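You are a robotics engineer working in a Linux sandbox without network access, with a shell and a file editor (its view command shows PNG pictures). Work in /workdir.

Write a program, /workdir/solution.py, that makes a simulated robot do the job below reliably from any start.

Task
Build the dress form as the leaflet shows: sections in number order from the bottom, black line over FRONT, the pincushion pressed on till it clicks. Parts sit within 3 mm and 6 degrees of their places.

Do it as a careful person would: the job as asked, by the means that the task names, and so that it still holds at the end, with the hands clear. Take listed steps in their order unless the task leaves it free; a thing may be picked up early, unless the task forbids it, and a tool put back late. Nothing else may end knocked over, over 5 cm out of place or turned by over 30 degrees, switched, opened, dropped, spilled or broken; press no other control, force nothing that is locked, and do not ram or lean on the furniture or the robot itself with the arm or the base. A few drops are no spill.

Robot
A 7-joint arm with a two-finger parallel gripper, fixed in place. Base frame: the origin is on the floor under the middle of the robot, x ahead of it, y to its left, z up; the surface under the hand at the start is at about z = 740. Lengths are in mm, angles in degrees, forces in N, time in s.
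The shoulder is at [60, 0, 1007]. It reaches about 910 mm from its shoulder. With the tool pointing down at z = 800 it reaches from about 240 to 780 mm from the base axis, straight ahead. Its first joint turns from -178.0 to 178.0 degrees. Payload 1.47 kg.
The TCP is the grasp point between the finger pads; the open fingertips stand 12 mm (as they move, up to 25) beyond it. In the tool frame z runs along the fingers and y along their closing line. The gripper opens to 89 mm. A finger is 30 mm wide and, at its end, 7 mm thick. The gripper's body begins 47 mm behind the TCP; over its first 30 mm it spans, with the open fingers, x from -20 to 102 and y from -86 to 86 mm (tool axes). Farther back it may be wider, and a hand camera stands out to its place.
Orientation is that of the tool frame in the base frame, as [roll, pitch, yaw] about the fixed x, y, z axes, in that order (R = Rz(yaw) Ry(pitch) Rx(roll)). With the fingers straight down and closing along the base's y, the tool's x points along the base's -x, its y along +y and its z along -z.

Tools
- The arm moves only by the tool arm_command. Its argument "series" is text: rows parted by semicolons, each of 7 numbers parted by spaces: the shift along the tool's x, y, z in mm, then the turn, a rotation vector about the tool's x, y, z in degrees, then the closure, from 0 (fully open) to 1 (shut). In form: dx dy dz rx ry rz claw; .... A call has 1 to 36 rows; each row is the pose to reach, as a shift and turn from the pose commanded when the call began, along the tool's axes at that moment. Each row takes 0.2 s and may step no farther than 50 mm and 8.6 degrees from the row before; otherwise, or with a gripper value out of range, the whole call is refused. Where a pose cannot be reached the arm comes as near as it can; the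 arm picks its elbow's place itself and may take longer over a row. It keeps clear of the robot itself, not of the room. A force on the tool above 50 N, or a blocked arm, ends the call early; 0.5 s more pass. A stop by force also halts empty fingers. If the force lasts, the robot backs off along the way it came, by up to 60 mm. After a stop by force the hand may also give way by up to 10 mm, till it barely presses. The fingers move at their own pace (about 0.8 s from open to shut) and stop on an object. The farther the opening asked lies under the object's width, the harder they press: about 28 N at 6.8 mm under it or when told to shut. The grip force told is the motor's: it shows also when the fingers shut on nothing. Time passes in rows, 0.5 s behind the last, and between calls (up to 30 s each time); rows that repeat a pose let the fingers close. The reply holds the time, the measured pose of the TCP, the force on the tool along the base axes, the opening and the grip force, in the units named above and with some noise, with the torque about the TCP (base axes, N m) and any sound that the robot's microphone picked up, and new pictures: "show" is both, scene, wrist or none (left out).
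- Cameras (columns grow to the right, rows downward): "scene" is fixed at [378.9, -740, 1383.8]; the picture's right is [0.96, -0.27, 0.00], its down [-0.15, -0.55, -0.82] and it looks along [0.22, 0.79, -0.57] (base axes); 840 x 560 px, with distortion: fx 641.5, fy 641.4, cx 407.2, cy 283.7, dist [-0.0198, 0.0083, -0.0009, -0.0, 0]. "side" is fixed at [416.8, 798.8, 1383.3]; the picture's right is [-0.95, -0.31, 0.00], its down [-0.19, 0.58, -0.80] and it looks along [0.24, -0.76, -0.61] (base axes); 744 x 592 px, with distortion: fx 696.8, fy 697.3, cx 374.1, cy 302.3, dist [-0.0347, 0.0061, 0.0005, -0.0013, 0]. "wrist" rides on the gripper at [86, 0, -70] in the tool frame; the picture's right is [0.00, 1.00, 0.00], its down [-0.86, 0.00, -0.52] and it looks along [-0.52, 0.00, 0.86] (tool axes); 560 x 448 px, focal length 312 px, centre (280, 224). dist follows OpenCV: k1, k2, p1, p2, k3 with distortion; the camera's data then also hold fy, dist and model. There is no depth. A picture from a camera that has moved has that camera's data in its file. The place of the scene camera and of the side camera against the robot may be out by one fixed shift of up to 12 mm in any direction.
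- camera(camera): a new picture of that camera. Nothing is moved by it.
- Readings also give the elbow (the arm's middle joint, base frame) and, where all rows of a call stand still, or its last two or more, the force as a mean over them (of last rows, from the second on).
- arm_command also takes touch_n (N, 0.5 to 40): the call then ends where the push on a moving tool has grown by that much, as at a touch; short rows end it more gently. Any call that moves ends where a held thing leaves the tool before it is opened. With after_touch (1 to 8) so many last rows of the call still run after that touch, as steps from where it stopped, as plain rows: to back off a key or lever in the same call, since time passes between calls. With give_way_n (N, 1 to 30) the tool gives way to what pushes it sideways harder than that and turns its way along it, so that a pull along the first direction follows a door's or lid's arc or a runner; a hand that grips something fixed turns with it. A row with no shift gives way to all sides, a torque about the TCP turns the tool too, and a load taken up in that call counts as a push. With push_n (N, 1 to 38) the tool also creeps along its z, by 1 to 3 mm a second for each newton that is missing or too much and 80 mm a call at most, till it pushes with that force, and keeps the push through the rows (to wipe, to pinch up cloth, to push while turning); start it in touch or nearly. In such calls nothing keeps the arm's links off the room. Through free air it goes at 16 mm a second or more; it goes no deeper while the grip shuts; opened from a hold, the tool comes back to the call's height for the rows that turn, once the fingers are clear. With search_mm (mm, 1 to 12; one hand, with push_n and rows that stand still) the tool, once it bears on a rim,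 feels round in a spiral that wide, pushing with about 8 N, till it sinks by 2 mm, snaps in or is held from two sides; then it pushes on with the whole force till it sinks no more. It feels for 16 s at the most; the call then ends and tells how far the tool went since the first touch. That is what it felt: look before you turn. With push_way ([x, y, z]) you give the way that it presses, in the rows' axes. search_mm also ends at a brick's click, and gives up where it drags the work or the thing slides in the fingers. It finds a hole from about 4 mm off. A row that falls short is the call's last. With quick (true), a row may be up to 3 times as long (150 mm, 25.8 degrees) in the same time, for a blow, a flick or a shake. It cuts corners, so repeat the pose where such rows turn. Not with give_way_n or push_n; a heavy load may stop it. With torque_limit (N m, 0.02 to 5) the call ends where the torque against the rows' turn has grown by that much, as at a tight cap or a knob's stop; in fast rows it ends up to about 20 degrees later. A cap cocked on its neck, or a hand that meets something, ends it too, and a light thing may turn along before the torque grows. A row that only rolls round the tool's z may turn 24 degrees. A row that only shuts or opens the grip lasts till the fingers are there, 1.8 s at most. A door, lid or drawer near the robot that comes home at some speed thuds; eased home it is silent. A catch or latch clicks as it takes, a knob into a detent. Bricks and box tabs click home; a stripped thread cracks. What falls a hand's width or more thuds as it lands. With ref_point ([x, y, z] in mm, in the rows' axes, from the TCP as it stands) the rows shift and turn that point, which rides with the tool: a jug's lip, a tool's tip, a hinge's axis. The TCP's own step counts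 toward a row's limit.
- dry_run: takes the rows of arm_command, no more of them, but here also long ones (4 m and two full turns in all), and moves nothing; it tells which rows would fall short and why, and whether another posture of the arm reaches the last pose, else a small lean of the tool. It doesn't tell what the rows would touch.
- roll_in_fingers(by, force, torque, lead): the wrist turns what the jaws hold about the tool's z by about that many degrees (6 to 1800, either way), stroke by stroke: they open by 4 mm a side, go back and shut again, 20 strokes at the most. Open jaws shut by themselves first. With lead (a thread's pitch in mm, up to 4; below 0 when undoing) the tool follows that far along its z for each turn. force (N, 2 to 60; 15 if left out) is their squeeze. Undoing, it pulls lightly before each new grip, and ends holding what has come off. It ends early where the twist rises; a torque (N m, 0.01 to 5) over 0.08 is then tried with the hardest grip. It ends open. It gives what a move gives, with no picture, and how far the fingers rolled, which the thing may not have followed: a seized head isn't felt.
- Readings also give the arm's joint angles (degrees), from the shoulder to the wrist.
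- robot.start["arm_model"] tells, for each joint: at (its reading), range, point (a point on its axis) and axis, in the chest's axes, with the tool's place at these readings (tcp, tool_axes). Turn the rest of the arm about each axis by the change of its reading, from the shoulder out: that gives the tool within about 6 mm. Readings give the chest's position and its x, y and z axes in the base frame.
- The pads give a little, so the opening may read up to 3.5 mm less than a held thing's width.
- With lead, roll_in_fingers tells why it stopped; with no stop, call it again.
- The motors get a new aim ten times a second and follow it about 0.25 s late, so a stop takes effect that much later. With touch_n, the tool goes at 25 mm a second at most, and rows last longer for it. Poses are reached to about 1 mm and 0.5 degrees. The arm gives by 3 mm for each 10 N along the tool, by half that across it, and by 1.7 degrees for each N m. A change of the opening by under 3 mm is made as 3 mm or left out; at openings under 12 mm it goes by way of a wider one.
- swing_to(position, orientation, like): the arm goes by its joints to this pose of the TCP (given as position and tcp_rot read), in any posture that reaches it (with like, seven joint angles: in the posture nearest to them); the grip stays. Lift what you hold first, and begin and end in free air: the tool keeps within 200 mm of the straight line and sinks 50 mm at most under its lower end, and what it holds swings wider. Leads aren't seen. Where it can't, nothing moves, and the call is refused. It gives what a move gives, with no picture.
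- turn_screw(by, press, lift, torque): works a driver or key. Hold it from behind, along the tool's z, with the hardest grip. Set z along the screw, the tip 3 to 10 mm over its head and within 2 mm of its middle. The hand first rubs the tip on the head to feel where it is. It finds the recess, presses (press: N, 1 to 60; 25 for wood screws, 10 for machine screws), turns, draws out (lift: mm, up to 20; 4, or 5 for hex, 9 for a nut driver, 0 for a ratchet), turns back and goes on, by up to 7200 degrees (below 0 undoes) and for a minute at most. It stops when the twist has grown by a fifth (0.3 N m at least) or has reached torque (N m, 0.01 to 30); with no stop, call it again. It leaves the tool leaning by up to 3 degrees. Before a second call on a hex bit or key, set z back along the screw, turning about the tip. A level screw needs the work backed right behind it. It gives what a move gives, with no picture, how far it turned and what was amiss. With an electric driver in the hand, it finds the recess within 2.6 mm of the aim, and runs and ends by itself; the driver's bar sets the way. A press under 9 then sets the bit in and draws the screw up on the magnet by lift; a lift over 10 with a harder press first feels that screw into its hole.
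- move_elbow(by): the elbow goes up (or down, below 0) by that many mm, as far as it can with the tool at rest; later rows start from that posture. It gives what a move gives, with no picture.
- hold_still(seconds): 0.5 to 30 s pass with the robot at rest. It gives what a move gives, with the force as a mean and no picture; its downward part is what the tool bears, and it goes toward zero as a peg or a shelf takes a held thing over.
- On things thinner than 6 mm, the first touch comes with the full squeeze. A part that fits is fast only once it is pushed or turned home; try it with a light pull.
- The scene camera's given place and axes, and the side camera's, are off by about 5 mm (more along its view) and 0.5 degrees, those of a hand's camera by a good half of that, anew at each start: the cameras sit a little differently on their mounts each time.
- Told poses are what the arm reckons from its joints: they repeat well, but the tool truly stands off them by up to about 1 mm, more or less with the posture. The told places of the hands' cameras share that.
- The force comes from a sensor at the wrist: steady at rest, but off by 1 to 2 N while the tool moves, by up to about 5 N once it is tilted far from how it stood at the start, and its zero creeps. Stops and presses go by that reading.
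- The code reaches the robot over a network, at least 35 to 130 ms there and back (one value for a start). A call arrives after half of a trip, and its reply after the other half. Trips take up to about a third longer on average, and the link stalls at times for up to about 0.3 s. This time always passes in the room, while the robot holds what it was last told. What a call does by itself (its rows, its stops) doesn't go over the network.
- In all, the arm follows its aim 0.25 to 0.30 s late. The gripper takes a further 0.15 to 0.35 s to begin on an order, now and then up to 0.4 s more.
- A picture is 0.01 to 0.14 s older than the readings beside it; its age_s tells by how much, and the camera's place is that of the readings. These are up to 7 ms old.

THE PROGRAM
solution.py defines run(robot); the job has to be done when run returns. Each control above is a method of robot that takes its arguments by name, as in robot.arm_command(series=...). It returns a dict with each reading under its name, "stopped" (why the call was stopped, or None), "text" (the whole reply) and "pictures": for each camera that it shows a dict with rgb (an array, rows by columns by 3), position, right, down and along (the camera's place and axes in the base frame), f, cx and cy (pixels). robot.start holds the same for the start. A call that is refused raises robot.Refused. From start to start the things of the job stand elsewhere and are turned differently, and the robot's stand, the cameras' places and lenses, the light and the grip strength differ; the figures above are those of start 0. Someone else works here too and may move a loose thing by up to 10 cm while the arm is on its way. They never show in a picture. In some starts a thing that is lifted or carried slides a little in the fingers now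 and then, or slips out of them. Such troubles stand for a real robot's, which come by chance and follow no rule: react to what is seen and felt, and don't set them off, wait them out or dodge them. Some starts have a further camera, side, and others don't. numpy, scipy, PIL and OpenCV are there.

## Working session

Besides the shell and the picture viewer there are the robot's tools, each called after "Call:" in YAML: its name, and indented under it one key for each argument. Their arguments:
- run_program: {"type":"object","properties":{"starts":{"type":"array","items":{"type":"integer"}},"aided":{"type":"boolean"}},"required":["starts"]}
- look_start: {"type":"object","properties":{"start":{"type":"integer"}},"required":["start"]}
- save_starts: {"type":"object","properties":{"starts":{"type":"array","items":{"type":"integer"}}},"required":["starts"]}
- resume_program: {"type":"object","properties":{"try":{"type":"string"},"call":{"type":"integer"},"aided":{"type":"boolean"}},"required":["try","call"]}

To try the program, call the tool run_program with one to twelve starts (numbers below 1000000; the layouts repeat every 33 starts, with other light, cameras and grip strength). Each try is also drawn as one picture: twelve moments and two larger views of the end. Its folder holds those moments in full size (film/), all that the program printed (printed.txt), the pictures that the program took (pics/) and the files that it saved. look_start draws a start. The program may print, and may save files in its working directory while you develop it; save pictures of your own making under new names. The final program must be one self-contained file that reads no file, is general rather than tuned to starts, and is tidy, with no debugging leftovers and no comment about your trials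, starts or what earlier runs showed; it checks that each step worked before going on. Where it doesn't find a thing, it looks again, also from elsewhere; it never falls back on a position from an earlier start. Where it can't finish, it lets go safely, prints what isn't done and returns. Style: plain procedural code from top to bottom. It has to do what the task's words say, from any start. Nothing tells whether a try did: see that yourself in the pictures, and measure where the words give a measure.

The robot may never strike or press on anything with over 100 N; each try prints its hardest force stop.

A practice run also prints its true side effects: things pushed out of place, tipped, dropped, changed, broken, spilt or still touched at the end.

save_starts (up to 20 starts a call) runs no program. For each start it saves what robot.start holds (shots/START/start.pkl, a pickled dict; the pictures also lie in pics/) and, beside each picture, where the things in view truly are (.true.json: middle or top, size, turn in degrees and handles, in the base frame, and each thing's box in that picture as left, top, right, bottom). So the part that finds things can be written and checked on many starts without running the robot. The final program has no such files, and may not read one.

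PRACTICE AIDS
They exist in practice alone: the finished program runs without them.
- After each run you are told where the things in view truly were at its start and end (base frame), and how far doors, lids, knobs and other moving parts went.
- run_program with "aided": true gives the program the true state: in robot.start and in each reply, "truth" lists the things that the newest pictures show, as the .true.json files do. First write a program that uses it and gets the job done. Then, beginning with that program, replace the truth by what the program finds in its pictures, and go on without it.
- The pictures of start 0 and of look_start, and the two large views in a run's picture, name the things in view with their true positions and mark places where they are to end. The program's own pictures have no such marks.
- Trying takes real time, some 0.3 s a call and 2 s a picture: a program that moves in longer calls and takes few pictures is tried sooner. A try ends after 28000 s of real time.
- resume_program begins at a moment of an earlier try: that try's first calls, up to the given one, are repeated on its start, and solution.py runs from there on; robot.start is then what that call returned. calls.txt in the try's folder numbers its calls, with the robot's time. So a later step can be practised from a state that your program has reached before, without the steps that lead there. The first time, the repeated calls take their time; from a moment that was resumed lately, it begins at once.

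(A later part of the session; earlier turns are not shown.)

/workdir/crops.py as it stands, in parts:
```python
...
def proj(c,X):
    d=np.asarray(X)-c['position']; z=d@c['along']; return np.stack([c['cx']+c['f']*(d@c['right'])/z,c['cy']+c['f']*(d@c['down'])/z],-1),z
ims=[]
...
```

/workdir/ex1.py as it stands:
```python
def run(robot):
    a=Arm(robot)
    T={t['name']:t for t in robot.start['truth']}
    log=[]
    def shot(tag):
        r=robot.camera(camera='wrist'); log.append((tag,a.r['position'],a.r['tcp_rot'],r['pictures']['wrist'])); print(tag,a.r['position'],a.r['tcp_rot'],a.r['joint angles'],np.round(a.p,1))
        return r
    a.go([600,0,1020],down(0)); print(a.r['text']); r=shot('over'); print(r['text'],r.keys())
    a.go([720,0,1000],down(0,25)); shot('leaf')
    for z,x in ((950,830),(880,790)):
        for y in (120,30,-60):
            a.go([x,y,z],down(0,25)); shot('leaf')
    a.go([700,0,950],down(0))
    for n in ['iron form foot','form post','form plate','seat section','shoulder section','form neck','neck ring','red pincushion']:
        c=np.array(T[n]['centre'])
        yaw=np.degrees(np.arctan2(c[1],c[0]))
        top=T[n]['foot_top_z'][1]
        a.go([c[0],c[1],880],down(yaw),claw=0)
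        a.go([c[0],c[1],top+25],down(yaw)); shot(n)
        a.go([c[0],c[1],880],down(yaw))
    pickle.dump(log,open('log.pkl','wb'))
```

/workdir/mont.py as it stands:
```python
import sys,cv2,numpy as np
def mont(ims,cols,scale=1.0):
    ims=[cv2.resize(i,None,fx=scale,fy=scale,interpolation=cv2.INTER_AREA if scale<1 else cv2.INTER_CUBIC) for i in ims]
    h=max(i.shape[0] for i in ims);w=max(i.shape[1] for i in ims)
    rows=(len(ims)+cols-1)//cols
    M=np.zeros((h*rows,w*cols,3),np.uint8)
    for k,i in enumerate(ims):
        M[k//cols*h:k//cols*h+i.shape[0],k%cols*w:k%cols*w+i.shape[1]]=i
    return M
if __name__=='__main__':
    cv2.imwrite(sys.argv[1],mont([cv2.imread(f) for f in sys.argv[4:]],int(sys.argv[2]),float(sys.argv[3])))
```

View /workdir/v/a.png

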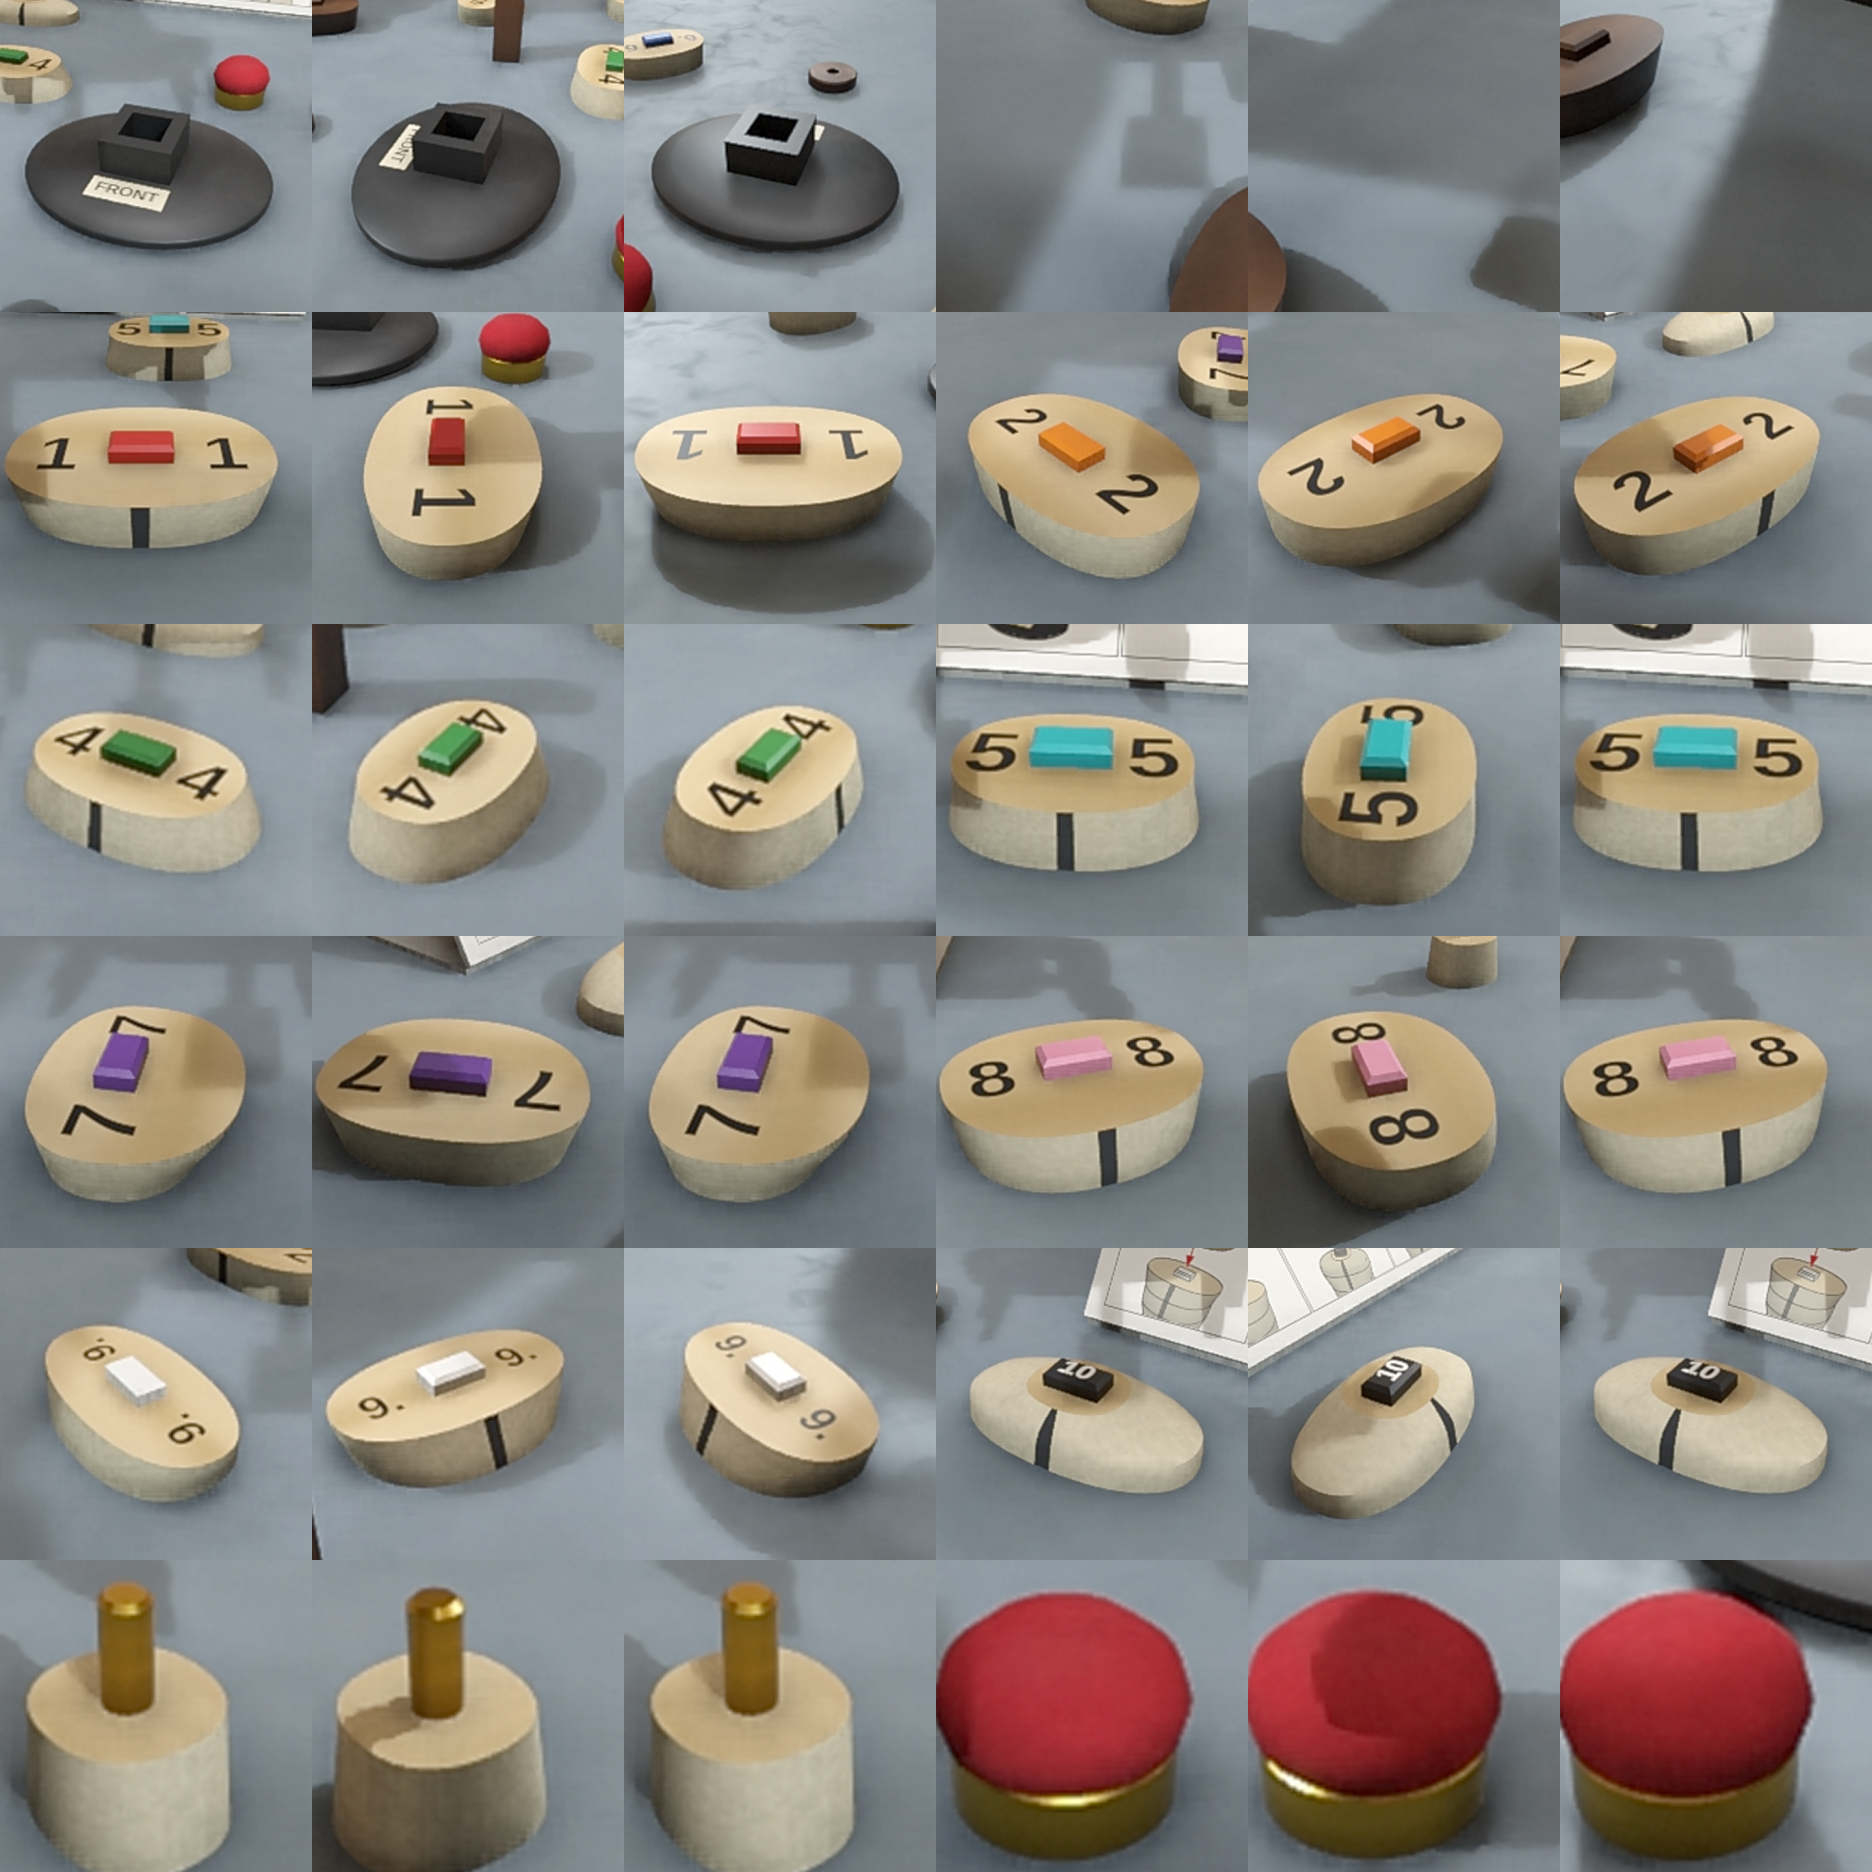

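```bash
cd /workdir; cat > vis.py <<'E'
import numpy as np, cv2
from scipy.spatial import ConvexHull
from scipy.spatial.transform import Rotation

def unit(v):
    return v / np.maximum(np.linalg.norm(v, axis=-1, keepdims=True), 1e-9)

def frame(position=(0, 0, 0), turn=(0, 0, 0)):
    T = np.eye(4)
    T[:3, :3] = Rotation.from_rotvec(np.array(turn, float), degrees=True).as_matrix()
    T[:3, 3] = position
    return T

def carry(T, points):
    return np.asarray(points, float) @ T[:3, :3].T + T[:3, 3]

def oval(z, half, front=None, back=None, power=2.0, n=64):
    t = (np.arange(n) + 0.5) * 2 * np.pi / n
    c, s = np.cos(t), np.sin(t)
    front = half if front is None else front
    back = front if back is None else back
    r = (np.abs(c) ** power + np.abs(s) ** power) ** (-1 / power)
    return np.c_[half * r * c, np.where(s < 0, front, back) * r * s, np.full(n, z)]

def oblong(z, a, b, y=0.0):
    return np.array([[a, y + b, z], [-a, y + b, z], [-a, y - b, z], [a, y - b, z]], float)

def loft(rings):
    V = np.array(rings); n = V.shape[1]
    W = np.roll(V, -1, 1)
    side = unit(np.cross(W[1:] - V[:-1], V[1:] - W[:-1]))
    up = np.tile([0.0, 0, 1], (1, n, 1))
    N = np.concatenate([-up, side, up])
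    E = np.concatenate([np.stack([V, W, N[:-1], N[1:]], 2), np.stack([V[:-1], V[1:], np.roll(side, 1, 1), side], 2)]).reshape(-1, 4, 3)
    return E

def marking(points, normal, closed=True):
    P = np.array(points, float)
    N = np.broadcast_to(np.array(normal, float), P.shape)
    E = np.stack([P, np.roll(P, -1, 0), N, N], 1)
    return E if closed else E[:-1]

def build(solids, marks, pitch=1.6):
    groups = [loft(s) for s in solids] + list(marks)
    E = np.concatenate(groups)
    owner = np.concatenate([np.full(len(g), i) for i, g in enumerate(groups)])
    length = np.linalg.norm(E[:, 1] - E[:, 0], axis=1)
    count = np.maximum(1, np.round(length / pitch)).astype(int)
    idx = np.repeat(np.arange(len(E)), count)
    t = np.concatenate([(np.arange(c) + 0.5) / c for c in count])
    S = E[idx]
    hulls = [np.unique(np.round(ConvexHull(np.concatenate([r[::max(1, len(r) // 32)] for r in s])).equations, 4), axis=0) for s in solids]
    return dict(p=S[:, 0] + t[:, None] * (S[:, 1] - S[:, 0]), t=unit(S[:, 1] - S[:, 0]), n1=S[:, 2], n2=S[:, 3], idx=idx, frac=t,
                owner=owner[idx], sharp=((S[:, 2] * S[:, 3]).sum(1) < 0.85) | (owner[idx] >= len(solids)), hulls=hulls, E=E)

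def hidden(points, eye, planes):
    d = eye - points
    L = np.linalg.norm(d, axis=1)
    height = points @ planes[:, :3].T + planes[:, 3]
    rate = (d / L[:, None]) @ planes[:, :3].T
    t = -height / np.where(np.abs(rate) < 1e-9, 1e-9, rate)
    enter = np.where(rate < 0, t, 0).max(1).clip(0)
    leave = np.minimum(np.where(rate >= 0, t, 1e9).min(1), L)
    return leave - enter > 0.6

def make_view(pic):
    C = np.eye(4)
    C[:3, :3] = Rotation.from_matrix(np.array([pic['right'], pic['down'], pic['along']]).T).as_matrix()
    C[:3, 3] = pic['position']
    rgb = cv2.GaussianBlur(pic['rgb'].astype(np.float32), (0, 0), 0.7)
    tone = rgb @ np.array([[0.3, 0.55, 0.15], [1.0, -0.2, -0.8], [-0.4, 0.9, -0.5]], np.float32).T
    return dict(C=C, f=pic['f'], c=np.array([pic['cx'], pic['cy']]) - 0.5, rgb=rgb, tone=tone)

def project(view, X):
    q = (np.asarray(X) - view['C'][:3, 3]) @ view['C'][:3, :3]
    z = np.maximum(q[..., 2:], 1.0)
    return view['c'] + view['f'] * q[..., :2] / z, q[..., 2]

def pick(image, uv):
    uv = uv.astype(np.float32)
    flat = uv.reshape(-1, 2); n = len(flat)
    flat = np.concatenate([flat, np.zeros((-n % 512, 2), np.float32)]).reshape(-1, 512, 2)
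    out = cv2.remap(image, flat, None, cv2.INTER_CUBIC, borderMode=cv2.BORDER_REPLICATE)
    return out.reshape((-1,) + image.shape[2:])[:n].reshape(uv.shape[:-1] + image.shape[2:])

def contour(view, m, T):
    eye = carry(np.linalg.inv(T), view['C'][:3, 3])
    d = unit(eye - m['p'])
    f1, f2 = (d * m['n1']).sum(1), (d * m['n2']).sum(1)
    i = np.flatnonzero((f1 * f2 < 0) | (m['sharp'] & (np.minimum(f1, f2) > 0.12)))
    for k, planes in enumerate(m['hulls']):
        i = i[~(hidden(m['p'][i], eye, planes) & (m['owner'][i] != k))]
    X = carry(T, m['p'][i])
    uv, z = project(view, X)
    tang = project(view, X + m['t'][i] @ T[:3, :3].T)[0] - uv
    h, w = view['rgb'].shape[:2]
    ok = (z > 20) & (uv[:, 0] > 4) & (uv[:, 0] < w - 5) & (uv[:, 1] > 4) & (uv[:, 1] < h - 5) & (np.linalg.norm(tang, axis=1) * z / view['f'] > 0.25)
    if 'mask' in view:
        ok[ok] = ~view['mask'][uv[ok, 1].astype(int), uv[ok, 0].astype(int)]
    tang = unit(tang[ok])
    return i[ok], X[ok], uv[ok], np.c_[tang[:, 1], -tang[:, 0]]

def strength(view, uv, normal, steps):
    tang = np.c_[-normal[:, 1], normal[:, 0]]
    at = uv[:, None] + normal[:, None] * steps[None, :, None]
    prof = sum(pick(view['tone'], at + k * tang[:, None]) for k in (-1.0, 0.0, 1.0)) / 3
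    g = np.linalg.norm(prof[:, 2:] - prof[:, :-2], axis=2) / (steps[2] - steps[0])
    return g * (80 / (prof[:, 1:-1, 0] + 25)) ** 0.5

def find_edges(view, uv, normal, reach):
    steps = np.arange(-reach - 1, reach + 1.01, 0.5)
    g = strength(view, uv, normal, steps)
    a, b, c = g[:, :-2], g[:, 1:-1], g[:, 2:]
    at = steps[2:-2] + 0.25 * (a - c) / np.minimum(a - 2 * b + c, -1e-6)
    score = np.where((b >= a) & (b >= c) & (b > 2.5), b / (b + 10) * np.exp(-(at / reach) ** 2), 0)
    k = score.argmax(1); r = np.arange(len(uv))
    return np.where(score[r, k] > 0, at[r, k], 0), np.where(score[r, k] > 0, (b[r, k] / (b[r, k] + 8)) ** 2, 0)

def slope(view, X, normal):
    R = view['C'][:3, :3]
    q = (X - view['C'][:3, 3]) @ R
    g = np.c_[normal, -(normal * q[:, :2]).sum(1) / q[:, 2]] * view['f'] / q[:, 2:]
    return g @ R.T

def best_shift(view, uv, normal, reach):
    if 'tensor' not in view:
        t = cv2.GaussianBlur(view['tone'], (0, 0), 0.8)
        gx, gy = cv2.Sobel(t, cv2.CV_32F, 1, 0, scale=1 / 8), cv2.Sobel(t, cv2.CV_32F, 0, 1, scale=1 / 8)
        S = np.dstack([(gx * gx).sum(2), 2 * (gx * gy).sum(2), (gy * gy).sum(2)]) * (80 / (t[..., :1] + 25))
        view['tensor'] = S / (S[..., :1] + S[..., 2:] + 25)
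    s = np.arange(-reach, reach + 1)
    shifts = np.stack(np.meshgrid(s, s), -1).reshape(-1, 2)
    h, w = view['rgb'].shape[:2]
    at = np.round(uv).astype(int)[None] + shifts[:, None]
    S = view['tensor'][at[..., 1].clip(0, h - 1), at[..., 0].clip(0, w - 1)]
    score = ((S * np.c_[normal[:, 0] ** 2, normal[:, 0] * normal[:, 1], normal[:, 1] ** 2]).sum(2) ** 2).mean(1)
    return shifts[score.argmax()], score.max()
E
cat > shapes.py <<'E'
from vis import *
# parameter dictionaries -> solids
def stripe(rings,w):
    P=np.array([[0,r[:,1].min(),r[0,2]] for r in rings]); out=[]
    d=np.diff(P,axis=0); N=unit(np.c_[0*d[:,0],-d[:,2],d[:,1]]); N=np.r_[N,N[-1:]]
    w=np.broadcast_to(w,len(P))
    for s in (-1,1): out.append(marking(P+np.c_[s*w,0*w,0*w],N,False))
    return out
def tenon(h,P): return [oblong(h,P['ta'],P['tb']),oblong(h+P['th']-P['tc'],P['ta'],P['tb']),oblong(h+P['th'],P['ta']-P['tc'],P['tb']-P['tc'])]
SEC=['seat','hip','haunch','belly','waist','midriff','rib','bust','chest']
IF=[(39,25,25),(42,27,27),(43,28,28),(39,26,26),(33,22.5,22.5),(30,21,21),(32,23,23),(36,32,24),(38,31,24),(43,24,22)]
P0=dict(ta=10,tb=6,th=5,tc=1.2,h=18,n=2.3)
for k,(a,f,b) in enumerate(IF): P0.update({f'a{k}':a,f'f{k}':f,f'b{k}':b})
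for k in range(9): P0.update({f'ma{k}':(IF[k][0]+IF[k+1][0])/2,f'mf{k}':(IF[k][1]+IF[k+1][1])/2+.2,f'mb{k}':(IF[k][2]+IF[k+1][2])/2+.2,f'w{k}':2.3})
P0.update(pa=33,pb=20,ph=21, sa1=43,sf1=22,sb1=21,sz1=7,sa2=30,sf2=18,sb2=17,sz2=13.5,na=17,nf=14.5,nb=14.5,nta=15,ntf=13,ntb=13,nh=20,pin=4,pinh=38,pinc=1,
  rr=16.5,rh=9,rc=1,rhole=4.5,cr=16,ch=10,c1=17.5,cz1=14,c2=16,cz2=20,c3=10,cz3=25,c4=3,cz4=27,post=10,postc=1.2,posth=68,
  fa=62,fb=49.5,fz=4,f1=0.9,fz1=7,f2=0.6,fz2=10,fs=17,fsz=10,fh=10.5,fsh=30,ly=-30,la=19,lb=7,lz=10.2)
for k in (1,2): P0[f'fr{k}']=P0.pop(f'f{k}'); P0[f'f{k}']=IF[k][1]
def ring(P,k,z): return oval(z,P[f'a{k}'],P[f'f{k}'],P[f'b{k}'],P['n'])
def shape(name,P):
    w=name.split()
    if w[0] in SEC:
        k=SEC.index(w[0]); R=[ring(P,k,0),oval(P['h']/2,P[f'ma{k}'],P[f'mf{k}'],P[f'mb{k}'],P['n']),ring(P,k+1,P['h'])]
        return [R,tenon(P['h'],P)],stripe(R,P[f'w{k}'])
    if w[0]=='shoulder':
        R=[ring(P,9,0),oval(P['sz1'],P['sa1'],P['sf1'],P['sb1'],P['n']),oval(P['sz2'],P['sa2'],P['sf2'],P['sb2'],P['n']),oval(P['h'],P['na'],P['nf'],P['nb'],P['n'])]
        return [R,tenon(P['h'],P)],stripe(R,np.array([P['a9'],P['sa1'],P['sa2'],P['na']])*0.06)+[marking(R[-1],[0,0,1])]
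    if w[1]=='plate':
        return [[oval(0,P['pa'],P['pb'],None,P['n']),ring(P,0,P['ph'])],tenon(P['ph'],P)],[]
    if w[1]=='neck':
        R=[oval(0,P['na'],P['nf'],P['nb'],P['n']),oval(P['nh'],P['nta'],P['ntf'],P['ntb'],P['n'])]
        return [R,[oval(P['nh'],P['pin'],n=24),oval(P['pinh']-P['pinc'],P['pin'],n=24),oval(P['pinh'],P['pin']-P['pinc'],n=24)]],stripe(R,1.0)
    if w[1]=='ring':
        return [[oval(0,P['rr']-P['rc']),oval(P['rc'],P['rr']),oval(P['rh']-P['rc'],P['rr']),oval(P['rh'],P['rr']-P['rc'])]],[marking(oval(P['rh'],P['rhole'],n=24),[0,0,1])]
    if w[1]=='pincushion':
        return [[oval(0,P['cr']),oval(P['ch'],P['cr'])],[oval(P['ch'],P['cr'])]+[oval(P[f'cz{i}'],P[f'c{i}']) for i in (1,2,3,4)]],[]
    if w[1]=='post':
        a,c,h=P['post'],P['postc'],P['posth']
        return [[oblong(0,a-c,a-c),oblong(c,a,a),oblong(h-c,a,a),oblong(h,a-c,a-c)]],[]
    if w[0]=='iron':
        a,b=P['fa'],P['fb']
        return [[oval(0,a,b,n=96),oval(P['fz'],a,b,n=96),oval(P['fz1'],a*P['fr1'],b*P['fr1'],n=96),oval(P['fz2'],a*P['fr2'],b*P['fr2'],n=96)],[oblong(P['fsz'],P['fs'],P['fs']),oblong(P['fsh'],P['fs'],P['fs'])]],[marking(oblong(P['fsh'],P['fh'],P['fh']),[0,0,1]),marking(oblong(P['lz'],P['la'],P['lb'],P['ly']),[0,0,1])]
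def edges(name,P):
    s,m=shape(name,P); return np.concatenate([loft(x) for x in s]+list(m))
E
cat > fitshape.py <<'E'
import pickle,sys,json,os
from shapes import *
from mont import mont
import scipy.sparse as sp, scipy.sparse.linalg as spl
sets=[pickle.load(open(f,'rb')) for f in ('runs/005_start16/log.pkl','runs/004_start1/log.pkl')]
P=dict(P0)
if os.path.exists('P.json') and len(sys.argv)>1: P.update(json.load(open('P.json')))
keys=list(P)
poses={};views=[]
for s,(log,T) in enumerate(sets):
    for n,t in T.items():
        off={'rib section':4,'bust section':4.5,'chest section':3.5,'shoulder section':1}.get(n,0)
        c=t['centre']; y=t['yaw']
        if s==0 and n=='form plate': c=[352,57];y=16
        poses[s,n]=frame([c[0],c[1],740],[0,0,y])@frame([0,off,0])
    for tag,p,r,pic in log:
        v=make_view(pic); v['s']=s; v['C0']=v['C'].copy(); v['tag']=tag; v['d']=np.eye(4)
        m=np.zeros((448,560),np.uint8)
        cv2.fillPoly(m,[np.array([[0,380],[110,270],[160,270],[175,340],[140,448],[0,448]]),np.array([[560,380],[455,270],[410,270],[395,340],[440,448],[560,448]])],1); v['mask']=m>0
        views.append(v)
H=[np.eye(4),np.eye(4)]
if os.path.exists('state.pkl') and len(sys.argv)>1:
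    poses,H,D=pickle.load(open('state.pkl','rb'))
    for v,d in zip(views,D): v['d']=d
pk=list(poses)
for it,reach in enumerate([8,6,5,4,3,3,2,2,2] if len(sys.argv)<2 else [3,2,2,1.5,1.5]):
    M={n:build(*shape(n,P)) for n in sets[0][1]}
    dE={}
    for n in M:
        dE[n]=[]
        for j,k in enumerate(keys):
            Q=dict(P);Q[k]+=0.01; d=(edges(n,Q)[:,:2]-M[n]['E'][:,:2])/0.01
            if np.abs(d).max()>1e-6: dE[n].append((j,d))
    o1=len(keys);o2=o1+3*len(pk);o3=o2+12;o4=o3+6*len(views);N=o4+2
    A=np.zeros((N,N));b=np.zeros(N);ims={};res={}
    for vi,v in enumerate(views):
        v['C']=v['C0']@H[v['s']]@v['d']
        for n,m in M.items():
            T=poses[v['s'],n]; uv,z=project(v,T[:3,3])
            if not(20<uv[0]<540 and 20<uv[1]<400 and 0<z<230): continue
            i,X,uv,nr=contour(v,m,T)
            if len(i)<40: continue
            sh=best_shift(v,uv,nr,10)[0] if it==0 and len(sys.argv)<2 else np.zeros(2)
            e,w=find_edges(v,uv+sh,nr,reach); w=w/(1+(e/(0.35*reach))**2); e=e+nr@sh
            g=slope(v,X,nr); gl=g@T[:3,:3]
            cols=[];J=[]
            if it>1 or len(sys.argv)>1:
              for j,d in dE[n]:
                dd=d[m['idx'][i]]; f=m['frac'][i][:,None]; cols.append(j);J.append(((dd[:,0]*(1-f)+dd[:,1]*f)*gl).sum(1))
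            k=o1+3*pk.index((v['s'],n)); cols+=[k,k+1,k+2,o4+v['s']]; J+=[g[:,0],g[:,1],np.cross(X-T[:3,3],g)[:,2]*np.pi/180,g[:,2]]
            R=v['C'][:3,:3]; Jc=-np.c_[g@R,np.cross(X-v['C'][:3,3],g)@R*np.pi/180]
            cols+=list(range(o2+6*v['s'],o2+6*v['s']+6))+list(range(o3+6*vi,o3+6*vi+6)); J=np.c_[np.array(J).T,Jc,Jc]
            A[np.ix_(cols,cols)]+=J.T@(J*w[:,None]); b[cols]+=J.T@(w*e)
            res.setdefault(n,[]).append(((w*e*e).sum(),w.sum()))
            if v['tag']==n:
                c=uv.mean(0); s=200/np.abs(uv-c).max()
                im=cv2.warpAffine(v['rgb'],np.array([[-s,0,220+s*c[0]],[0,-s,220+s*c[1]]]),(440,440),flags=cv2.INTER_CUBIC).clip(0,255)
                im=np.ascontiguousarray((255*(im[...,::-1]/255.)**0.7).astype(np.uint8))
                for p_,w_ in zip(uv,w): cv2.circle(im,tuple(np.round((220-s*(p_-c))*4).astype(int)),5,(0,255,0) if w_>0.1 else (0,0,255),-1,cv2.LINE_AA,2)
                ims.setdefault(n,[]).append(im)
    for j,k in enumerate(keys): A[j,j]+=3 if k not in('n','fr1','fr2') else 300
    for j in range(o1,o3): A[j,j]+=0.01
    for j in (o4,o4+1): A[j,j]+=1e6
    for vi,v in enumerate(views):
        W=np.r_[[1/0.3**2]*3,[1/0.05**2]*3]; j=np.arange(o3+6*vi,o3+6*vi+6)
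        A[j,j]+=W; b[j]-=W*np.r_[v['d'][:3,3],Rotation.from_matrix(v['d'][:3,:3]).as_rotvec(degrees=True)]
    x=np.linalg.solve(A,b)
    for j,k in enumerate(keys): P[k]+=x[j]
    for j,k in enumerate(pk):
        d=x[o1+3*j:o1+3*j+3]; poses[k]=frame([d[0],d[1],0])@poses[k]@frame(turn=[0,0,d[2]])
    for s in (0,1): H[s]=H[s]@frame(x[o2+6*s:o2+6*s+3],x[o2+6*s+3:o2+6*s+6])
    for vi,v in enumerate(views): v['d']=v['d']@frame(x[o3+6*vi:o3+6*vi+3],x[o3+6*vi+3:o3+6*vi+6])
    print(it,{n.split()[-2][:4]+n.split()[-1][:2]:round(float(np.sqrt(np.sum(r,0)[0]/np.sum(r,0)[1])),2) for n,r in res.items()})
for h in H: print(np.round(h[:3,3],2),np.round(Rotation.from_matrix(h[:3,:3]).as_rotvec(degrees=True),2))
print('view dev',np.round(np.std([np.r_[v['d'][:3,3],Rotation.from_matrix(v['d'][:3,:3]).as_rotvec(degrees=True)] for v in views],0),3))
print({k:round(float(v),2) for k,v in P.items()})
for (s,n),T in poses.items():
    t=sets[s][1][n]; print(s,n,np.round(carry(np.linalg.inv(T),t['centre'])[:2],1),round((np.degrees(np.arctan2(T[1,0],T[0,0]))-t['yaw']+180)%360-180,1),end='; ')
json.dump(P,open('P.json','w')); pickle.dump((poses,H,[v['d'] for v in views]),open('state.pkl','wb')); pickle.dump(ims,open('ims.pkl','wb'))
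E
time python3 fitshape.py
```

```text
0 {'neckri': 5.68, 'formfo': 6.44, 'seatse': 6.03, 'redpi': 6.12, 'midrse': 6.05, 'bellse': 5.75, 'formpo': 6.57, 'chesse': 5.46, 'formpl': 5.54, 'waisse': 6.05, 'hipse': 5.92, 'ribse': 5.97, 'shouse': 5.75, 'haunse': 6.51, 'bustse': 6.02, 'formne': 6.59}
1 {'formfo': 1.4, 'neckri': 0.81, 'seatse': 1.2, 'redpi': 1.18, 'midrse': 1.13, 'bellse': 0.96, 'formpo': 0.74, 'chesse': 0.78, 'formpl': 0.94, 'bustse': 1.11, 'waisse': 0.98, 'hipse': 1.29, 'ribse': 1.02, 'shouse': 1.13, 'haunse': 1.08, 'formne': 0.91}
2 {'formfo': 1.26, 'neckri': 0.72, 'seatse': 1.08, 'redpi': 1.03, 'midrse': 1.02, 'bellse': 0.87, 'formpo': 0.62, 'chesse': 0.7, 'formpl': 0.81, 'bustse': 0.95, 'waisse': 0.88, 'hipse': 1.09, 'ribse': 0.89, 'shouse': 1.0, 'haunse': 0.94, 'formne': 0.8}
3 {'formfo': 0.82, 'neckri': 0.55, 'seatse': 0.63, 'redpi': 0.81, 'midrse': 0.59, 'bellse': 0.53, 'formpo': 0.46, 'chesse': 0.49, 'formpl': 0.58, 'bustse': 0.55, 'waisse': 0.6, 'hipse': 0.61, 'ribse': 0.57, 'shouse': 0.61, 'haunse': 0.62, 'formne': 0.4}
4 {'formfo': 0.6, 'neckri': 0.45, 'seatse': 0.45, 'redpi': 0.63, 'midrse': 0.43, 'bellse': 0.36, 'formpo': 0.34, 'chesse': 0.38, 'formpl': 0.44, 'bustse': 0.38, 'waisse': 0.43, 'hipse': 0.4, 'ribse': 0.42, 'shouse': 0.46, 'haunse': 0.42, 'formne': 0.32}
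5 {'formfo': 0.5, 'neckri': 0.4, 'seatse': 0.35, 'redpi': 0.6, 'midrse': 0.33, 'bellse': 0.27, 'formpo': 0.32, 'chesse': 0.3, 'formpl': 0.39, 'bustse': 0.28, 'waisse': 0.33, 'hipse': 0.27, 'ribse': 0.34, 'shouse': 0.39, 'haunse': 0.33, 'formne': 0.3}
6 {'formfo': 0.36, 'neckri': 0.32, 'seatse': 0.29, 'redpi': 0.46, 'midrse': 0.28, 'bellse': 0.23, 'formpo': 0.26, 'chesse': 0.24, 'formpl': 0.33, 'bustse': 0.23, 'waisse': 0.28, 'hipse': 0.22, 'ribse': 0.29, 'shouse': 0.32, 'haunse': 0.26, 'formne': 0.25}
7 {'formfo': 0.35, 'neckri': 0.31, 'seatse': 0.29, 'redpi': 0.46, 'midrse': 0.28, 'bellse': 0.23, 'formpo': 0.26, 'chesse': 0.24, 'formpl': 0.32, 'bustse': 0.23, 'waisse': 0.28, 'hipse': 0.22, 'ribse': 0.28, 'shouse': 0.31, 'haunse': 0.26, 'formne': 0.24}
8 {'formfo': 0.34, 'neckri': 0.31, 'seatse': 0.29, 'redpi': 0.46, 'midrse': 0.27, 'bellse': 0.23, 'formpo': 0.26, 'chesse': 0.24, 'formpl': 0.31, 'bustse': 0.23, 'waisse': 0.28, 'hipse': 0.22, 'ribse': 0.28, 'shouse': 0.31, 'haunse': 0.26, 'formne': 0.24}
[-3.84 -0.58  3.77] [ 0.43 -0.19 -0.06]
[-2.8   0.35  3.89] [-0.4   0.04 -0.27]
view dev [0.106 0.109 0.129 0.015 0.015 0.02 ]
{'ta': 9.93, 'tb': 5.45, 'th': 4.21, 'tc': -0.08, 'h': 16.83, 'n': 2.3, 'a0': 38.99, 'f0': 24.56, 'b0': 25.29, 'a1': 42.14, 'b1': 29.16, 'a2': 43.17, 'b2': 31.15, 'a3': 39.08, 'f3': 25.12, 'b3': 27.09, 'a4': 33.11, 'f4': 23.14, 'b4': 22.16, 'a5': 30.11, 'f5': 22.16, 'b5': 20.16, 'a6': 32.17, 'f6': 25.15, 'b6': 21.22, 'a7': 36.15, 'f7': 33.18, 'b7': 23.23, 'a8': 38.11, 'f8': 30.05, 'b8': 25.16, 'a9': 43.14, 'f9': 23.19, 'b9': 23.11, 'ma0': 40.47, 'mf0': 24.66, 'mb0': 27.29, 'w0': 2.48, 'ma1': 42.44, 'mf1': 25.65, 'mb1': 30.23, 'w1': 2.56, 'ma2': 41.87, 'mf2': 25.57, 'mb2': 28.0, 'w2': 2.47, 'ma3': 35.82, 'mf3': 23.94, 'mb3': 24.21, 'w3': 2.05, 'ma4':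 30.99, 'mf4': 22.39, 'mb4': 20.75, 'w4': 1.8, 'ma5': 30.58, 'mf5': 23.3, 'mb5': 20.42, 'w5': 1.75, 'ma6': 34.09, 'mf6': 28.69, 'mb6': 22.0, 'w6': 2.13, 'ma7': 36.91, 'mf7': 32.18, 'mb7': 24.27, 'w7': 2.2, 'ma8': 40.9, 'mf8': 26.35, 'mb8': 24.3, 'w8': 2.44, 'pa': 33.85, 'pb': 19.86, 'ph': 19.84, 'sa1': 42.2, 'sf1': 21.18, 'sb1': 22.08, 'sz1': 8.19, 'sa2': 35.69, 'sf2': 19.03, 'sb2': 20.29, 'sz2': 11.81, 'na': 16.94, 'nf': 14.03, 'nb': 15.08, 'nta': 14.07, 'ntf': 14.11, 'ntb': 14.11, 'nh': 19.68, 'pin': 3.83, 'pinh': 37.56, 'pinc': 1.05, 'rr': 16.46, 'rh': 8.75, 'rc': 1.13, 'rhole': 4.21, 'cr': 15.67, 'ch': 11.17, 'c1': 16.93, 'cz1': 13.04, 'c2': 16.9, 'cz2': 18.78, 'c3': 12.16, 'cz3': 24.45, 'c4': 2.78, 'cz4': 26.15, 'post': 9.91, 'postc': 1.38, 'posth': 67.6, 'fa': 61.34, 'fb': 48.95, 'fz': 6.77, 'fz1': 10.21, 'fz2': 10.0, 'fs': 16.99, 'fsz': 11.92, 'fh': 10.06, 'fsh': 29.74, 'ly': -27.57, 'la': 18.28, 'lb': 6.77, 'lz': 12.37, 'fr1': 0.88, 'f1': 25.22, 'fr2': 0.6, 'f2': 26.14}
0 iron form foot [0.4 0.2] -0.0; 0 form post [-0.2 -0.4] 0.2; 0 form plate [28.9 68.9] -3.2; 0 seat section [0.4 2.3] 0.4; 0 hip section [0.5 3. ] -0.2; 0 haunch section [0.1 2.1] -0.2; 0 belly section [0.6 1.4] 0.1; 0 waist section [ 0.6 -0. ] -0.0; 0 midriff section [ 0.3 -2.6] -0.1; 0 rib section [ 0.6 -5.2] -0.0; 0 bust section [ 0.4 -3.5] -0.3; 0 chest section [-0.1 -3. ] -0.4; 0 shoulder section [0.3 0.6] -0.5; 0 form neck [-0.5 -0.1] 0.3; 0 neck ring [ 0.3 -0.3] -1.3; 0 red pincushion [ 0.  -0.1] 7.5; 1 iron form foot [-0.3 -0.1] -0.0; 1 form post [0.3 0.1] 0.3; 1 form plate [ 0.6 -0.1] 0.2; 1 seat section [-0.5  2.2] 0.2; 1 hip section [-0.7  2. ] -0.1; 1 haunch section [0.  2.7] 0.5; 1 belly section [-0.5  0.9] -0.1; 1 waist section [-0.4 -1.1] 0.2; 1 midriff section [-0.3 -2.3] 0.0; 1 rib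 section [-0.3 -5. ] -0.0; 1 bust section [ 0.2 -3.5] -0.2; 1 chest section [-0.5 -2.5] 0.0; 1 shoulder section [0.2 0.4] 0.2; 1 form neck [-0.5 -0.2] 0.0; 1 neck ring [ 0.3 -0.2] -13.5; 1 red pincushion [ 0.1 -0.1] -14.3; 
real	0m38.103s
user	0m33.733s
sys	0m4.035s
```

```bash
cd /workdir; python3 - <<'E'
import json
P=json.load(open('P.json')); P.update(th=5.7,tc=1.4,fz=5,fz1=9,fz2=12,fr1=0.9,fr2=0.65,fsz=12); json.dump(P,open('P.json','w'))
E
python3 fitshape.py again | sed -n '5,9p'; python3 - <<'E'
import pickle,cv2
from mont import mont
I=pickle.load(open('/workdir/ims.pkl','rb'))
L=[]
for n in ['iron form foot','red pincushion','shoulder section','form plate']: L+=[I[n][k] for k in (0,1,2,3)]
cv2.imwrite('/workdir/v/a.png',mont(L,4))
E
```

```text
4 {'formfo': 0.29, 'neckri': 0.26, 'seatse': 0.25, 'redpi': 0.4, 'midrse': 0.24, 'bellse': 0.22, 'formpo': 0.22, 'chesse': 0.22, 'formpl': 0.27, 'bustse': 0.21, 'waisse': 0.26, 'hipse': 0.21, 'ribse': 0.24, 'shouse': 0.26, 'haunse': 0.24, 'formne': 0.22}
[-3.85 -0.63  3.77] [ 0.42 -0.18 -0.06]
[-2.8   0.21  3.91] [-0.44  0.04 -0.27]
view dev [0.103 0.103 0.125 0.014 0.014 0.019]
{'ta': 9.93, 'tb': 5.45, 'th': 5.79, 'tc': 1.46, 'h': 16.82, 'n': 2.3, 'a0': 38.99, 'f0': 24.63, 'b0': 25.17, 'a1': 42.15, 'b1': 29.15, 'a2': 43.18, 'b2': 31.14, 'a3': 39.09, 'f3': 25.14, 'b3': 27.07, 'a4': 33.12, 'f4': 23.16, 'b4': 22.15, 'a5': 30.11, 'f5': 22.19, 'b5': 20.14, 'a6': 32.18, 'f6': 25.18, 'b6': 21.2, 'a7': 36.16, 'f7': 33.2, 'b7': 23.22, 'a8': 38.12, 'f8': 30.06, 'b8': 25.17, 'a9': 43.15, 'f9': 23.2, 'b9': 23.12, 'ma0': 40.51, 'mf0': 24.7, 'mb0': 27.21, 'w0': 2.49, 'ma1': 42.47, 'mf1': 25.68, 'mb1': 30.24, 'w1': 2.56, 'ma2': 41.87, 'mf2': 25.61, 'mb2': 27.95, 'w2': 2.47, 'ma3': 35.84, 'mf3': 23.95, 'mb3': 24.2, 'w3': 2.05, 'ma4':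 31.01, 'mf4': 22.4, 'mb4': 20.69, 'w4': 1.8, 'ma5': 30.59, 'mf5': 23.34, 'mb5': 20.4, 'w5': 1.76, 'ma6': 34.08, 'mf6': 29.29, 'mb6': 22.03, 'w6': 2.13, 'ma7': 36.95, 'mf7': 32.19, 'mb7': 24.29, 'w7': 2.2, 'ma8': 40.95, 'mf8': 26.37, 'mb8': 24.33, 'w8': 2.44, 'pa': 33.87, 'pb': 19.86, 'ph': 19.83, 'sa1': 42.19, 'sf1': 21.17, 'sb1': 22.02, 'sz1': 8.15, 'sa2': 38.02, 'sf2': 19.61, 'sb2': 20.73, 'sz2': 11.08, 'na': 16.93, 'nf': 14.04, 'nb': 15.06, 'nta': 14.08, 'ntf': 14.12, 'ntb': 14.11, 'nh': 19.67, 'pin': 3.83, 'pinh': 37.56, 'pinc': 1.07, 'rr': 16.45, 'rh': 8.73, 'rc': 1.15, 'rhole': 4.22, 'cr': 15.68, 'ch': 11.21, 'c1': 16.72, 'cz1': 12.54, 'c2': 16.99, 'cz2': 18.52, 'c3': 12.53, 'cz3': 24.17, 'c4': 2.78, 'cz4': 26.15, 'post': 9.91, 'postc': 1.39, 'posth': 67.56, 'fa': 61.31, 'fb': 48.94, 'fz': 6.8, 'fz1': 10.08, 'fz2': 12.0, 'fs': 17.0, 'fsz': 11.93, 'fh': 10.06, 'fsh': 29.73, 'ly': -27.57, 'la': 18.28, 'lb': 6.77, 'lz': 12.37, 'fr1': 0.89, 'f1': 25.25, 'fr2': 0.65, 'f2': 26.17}
```

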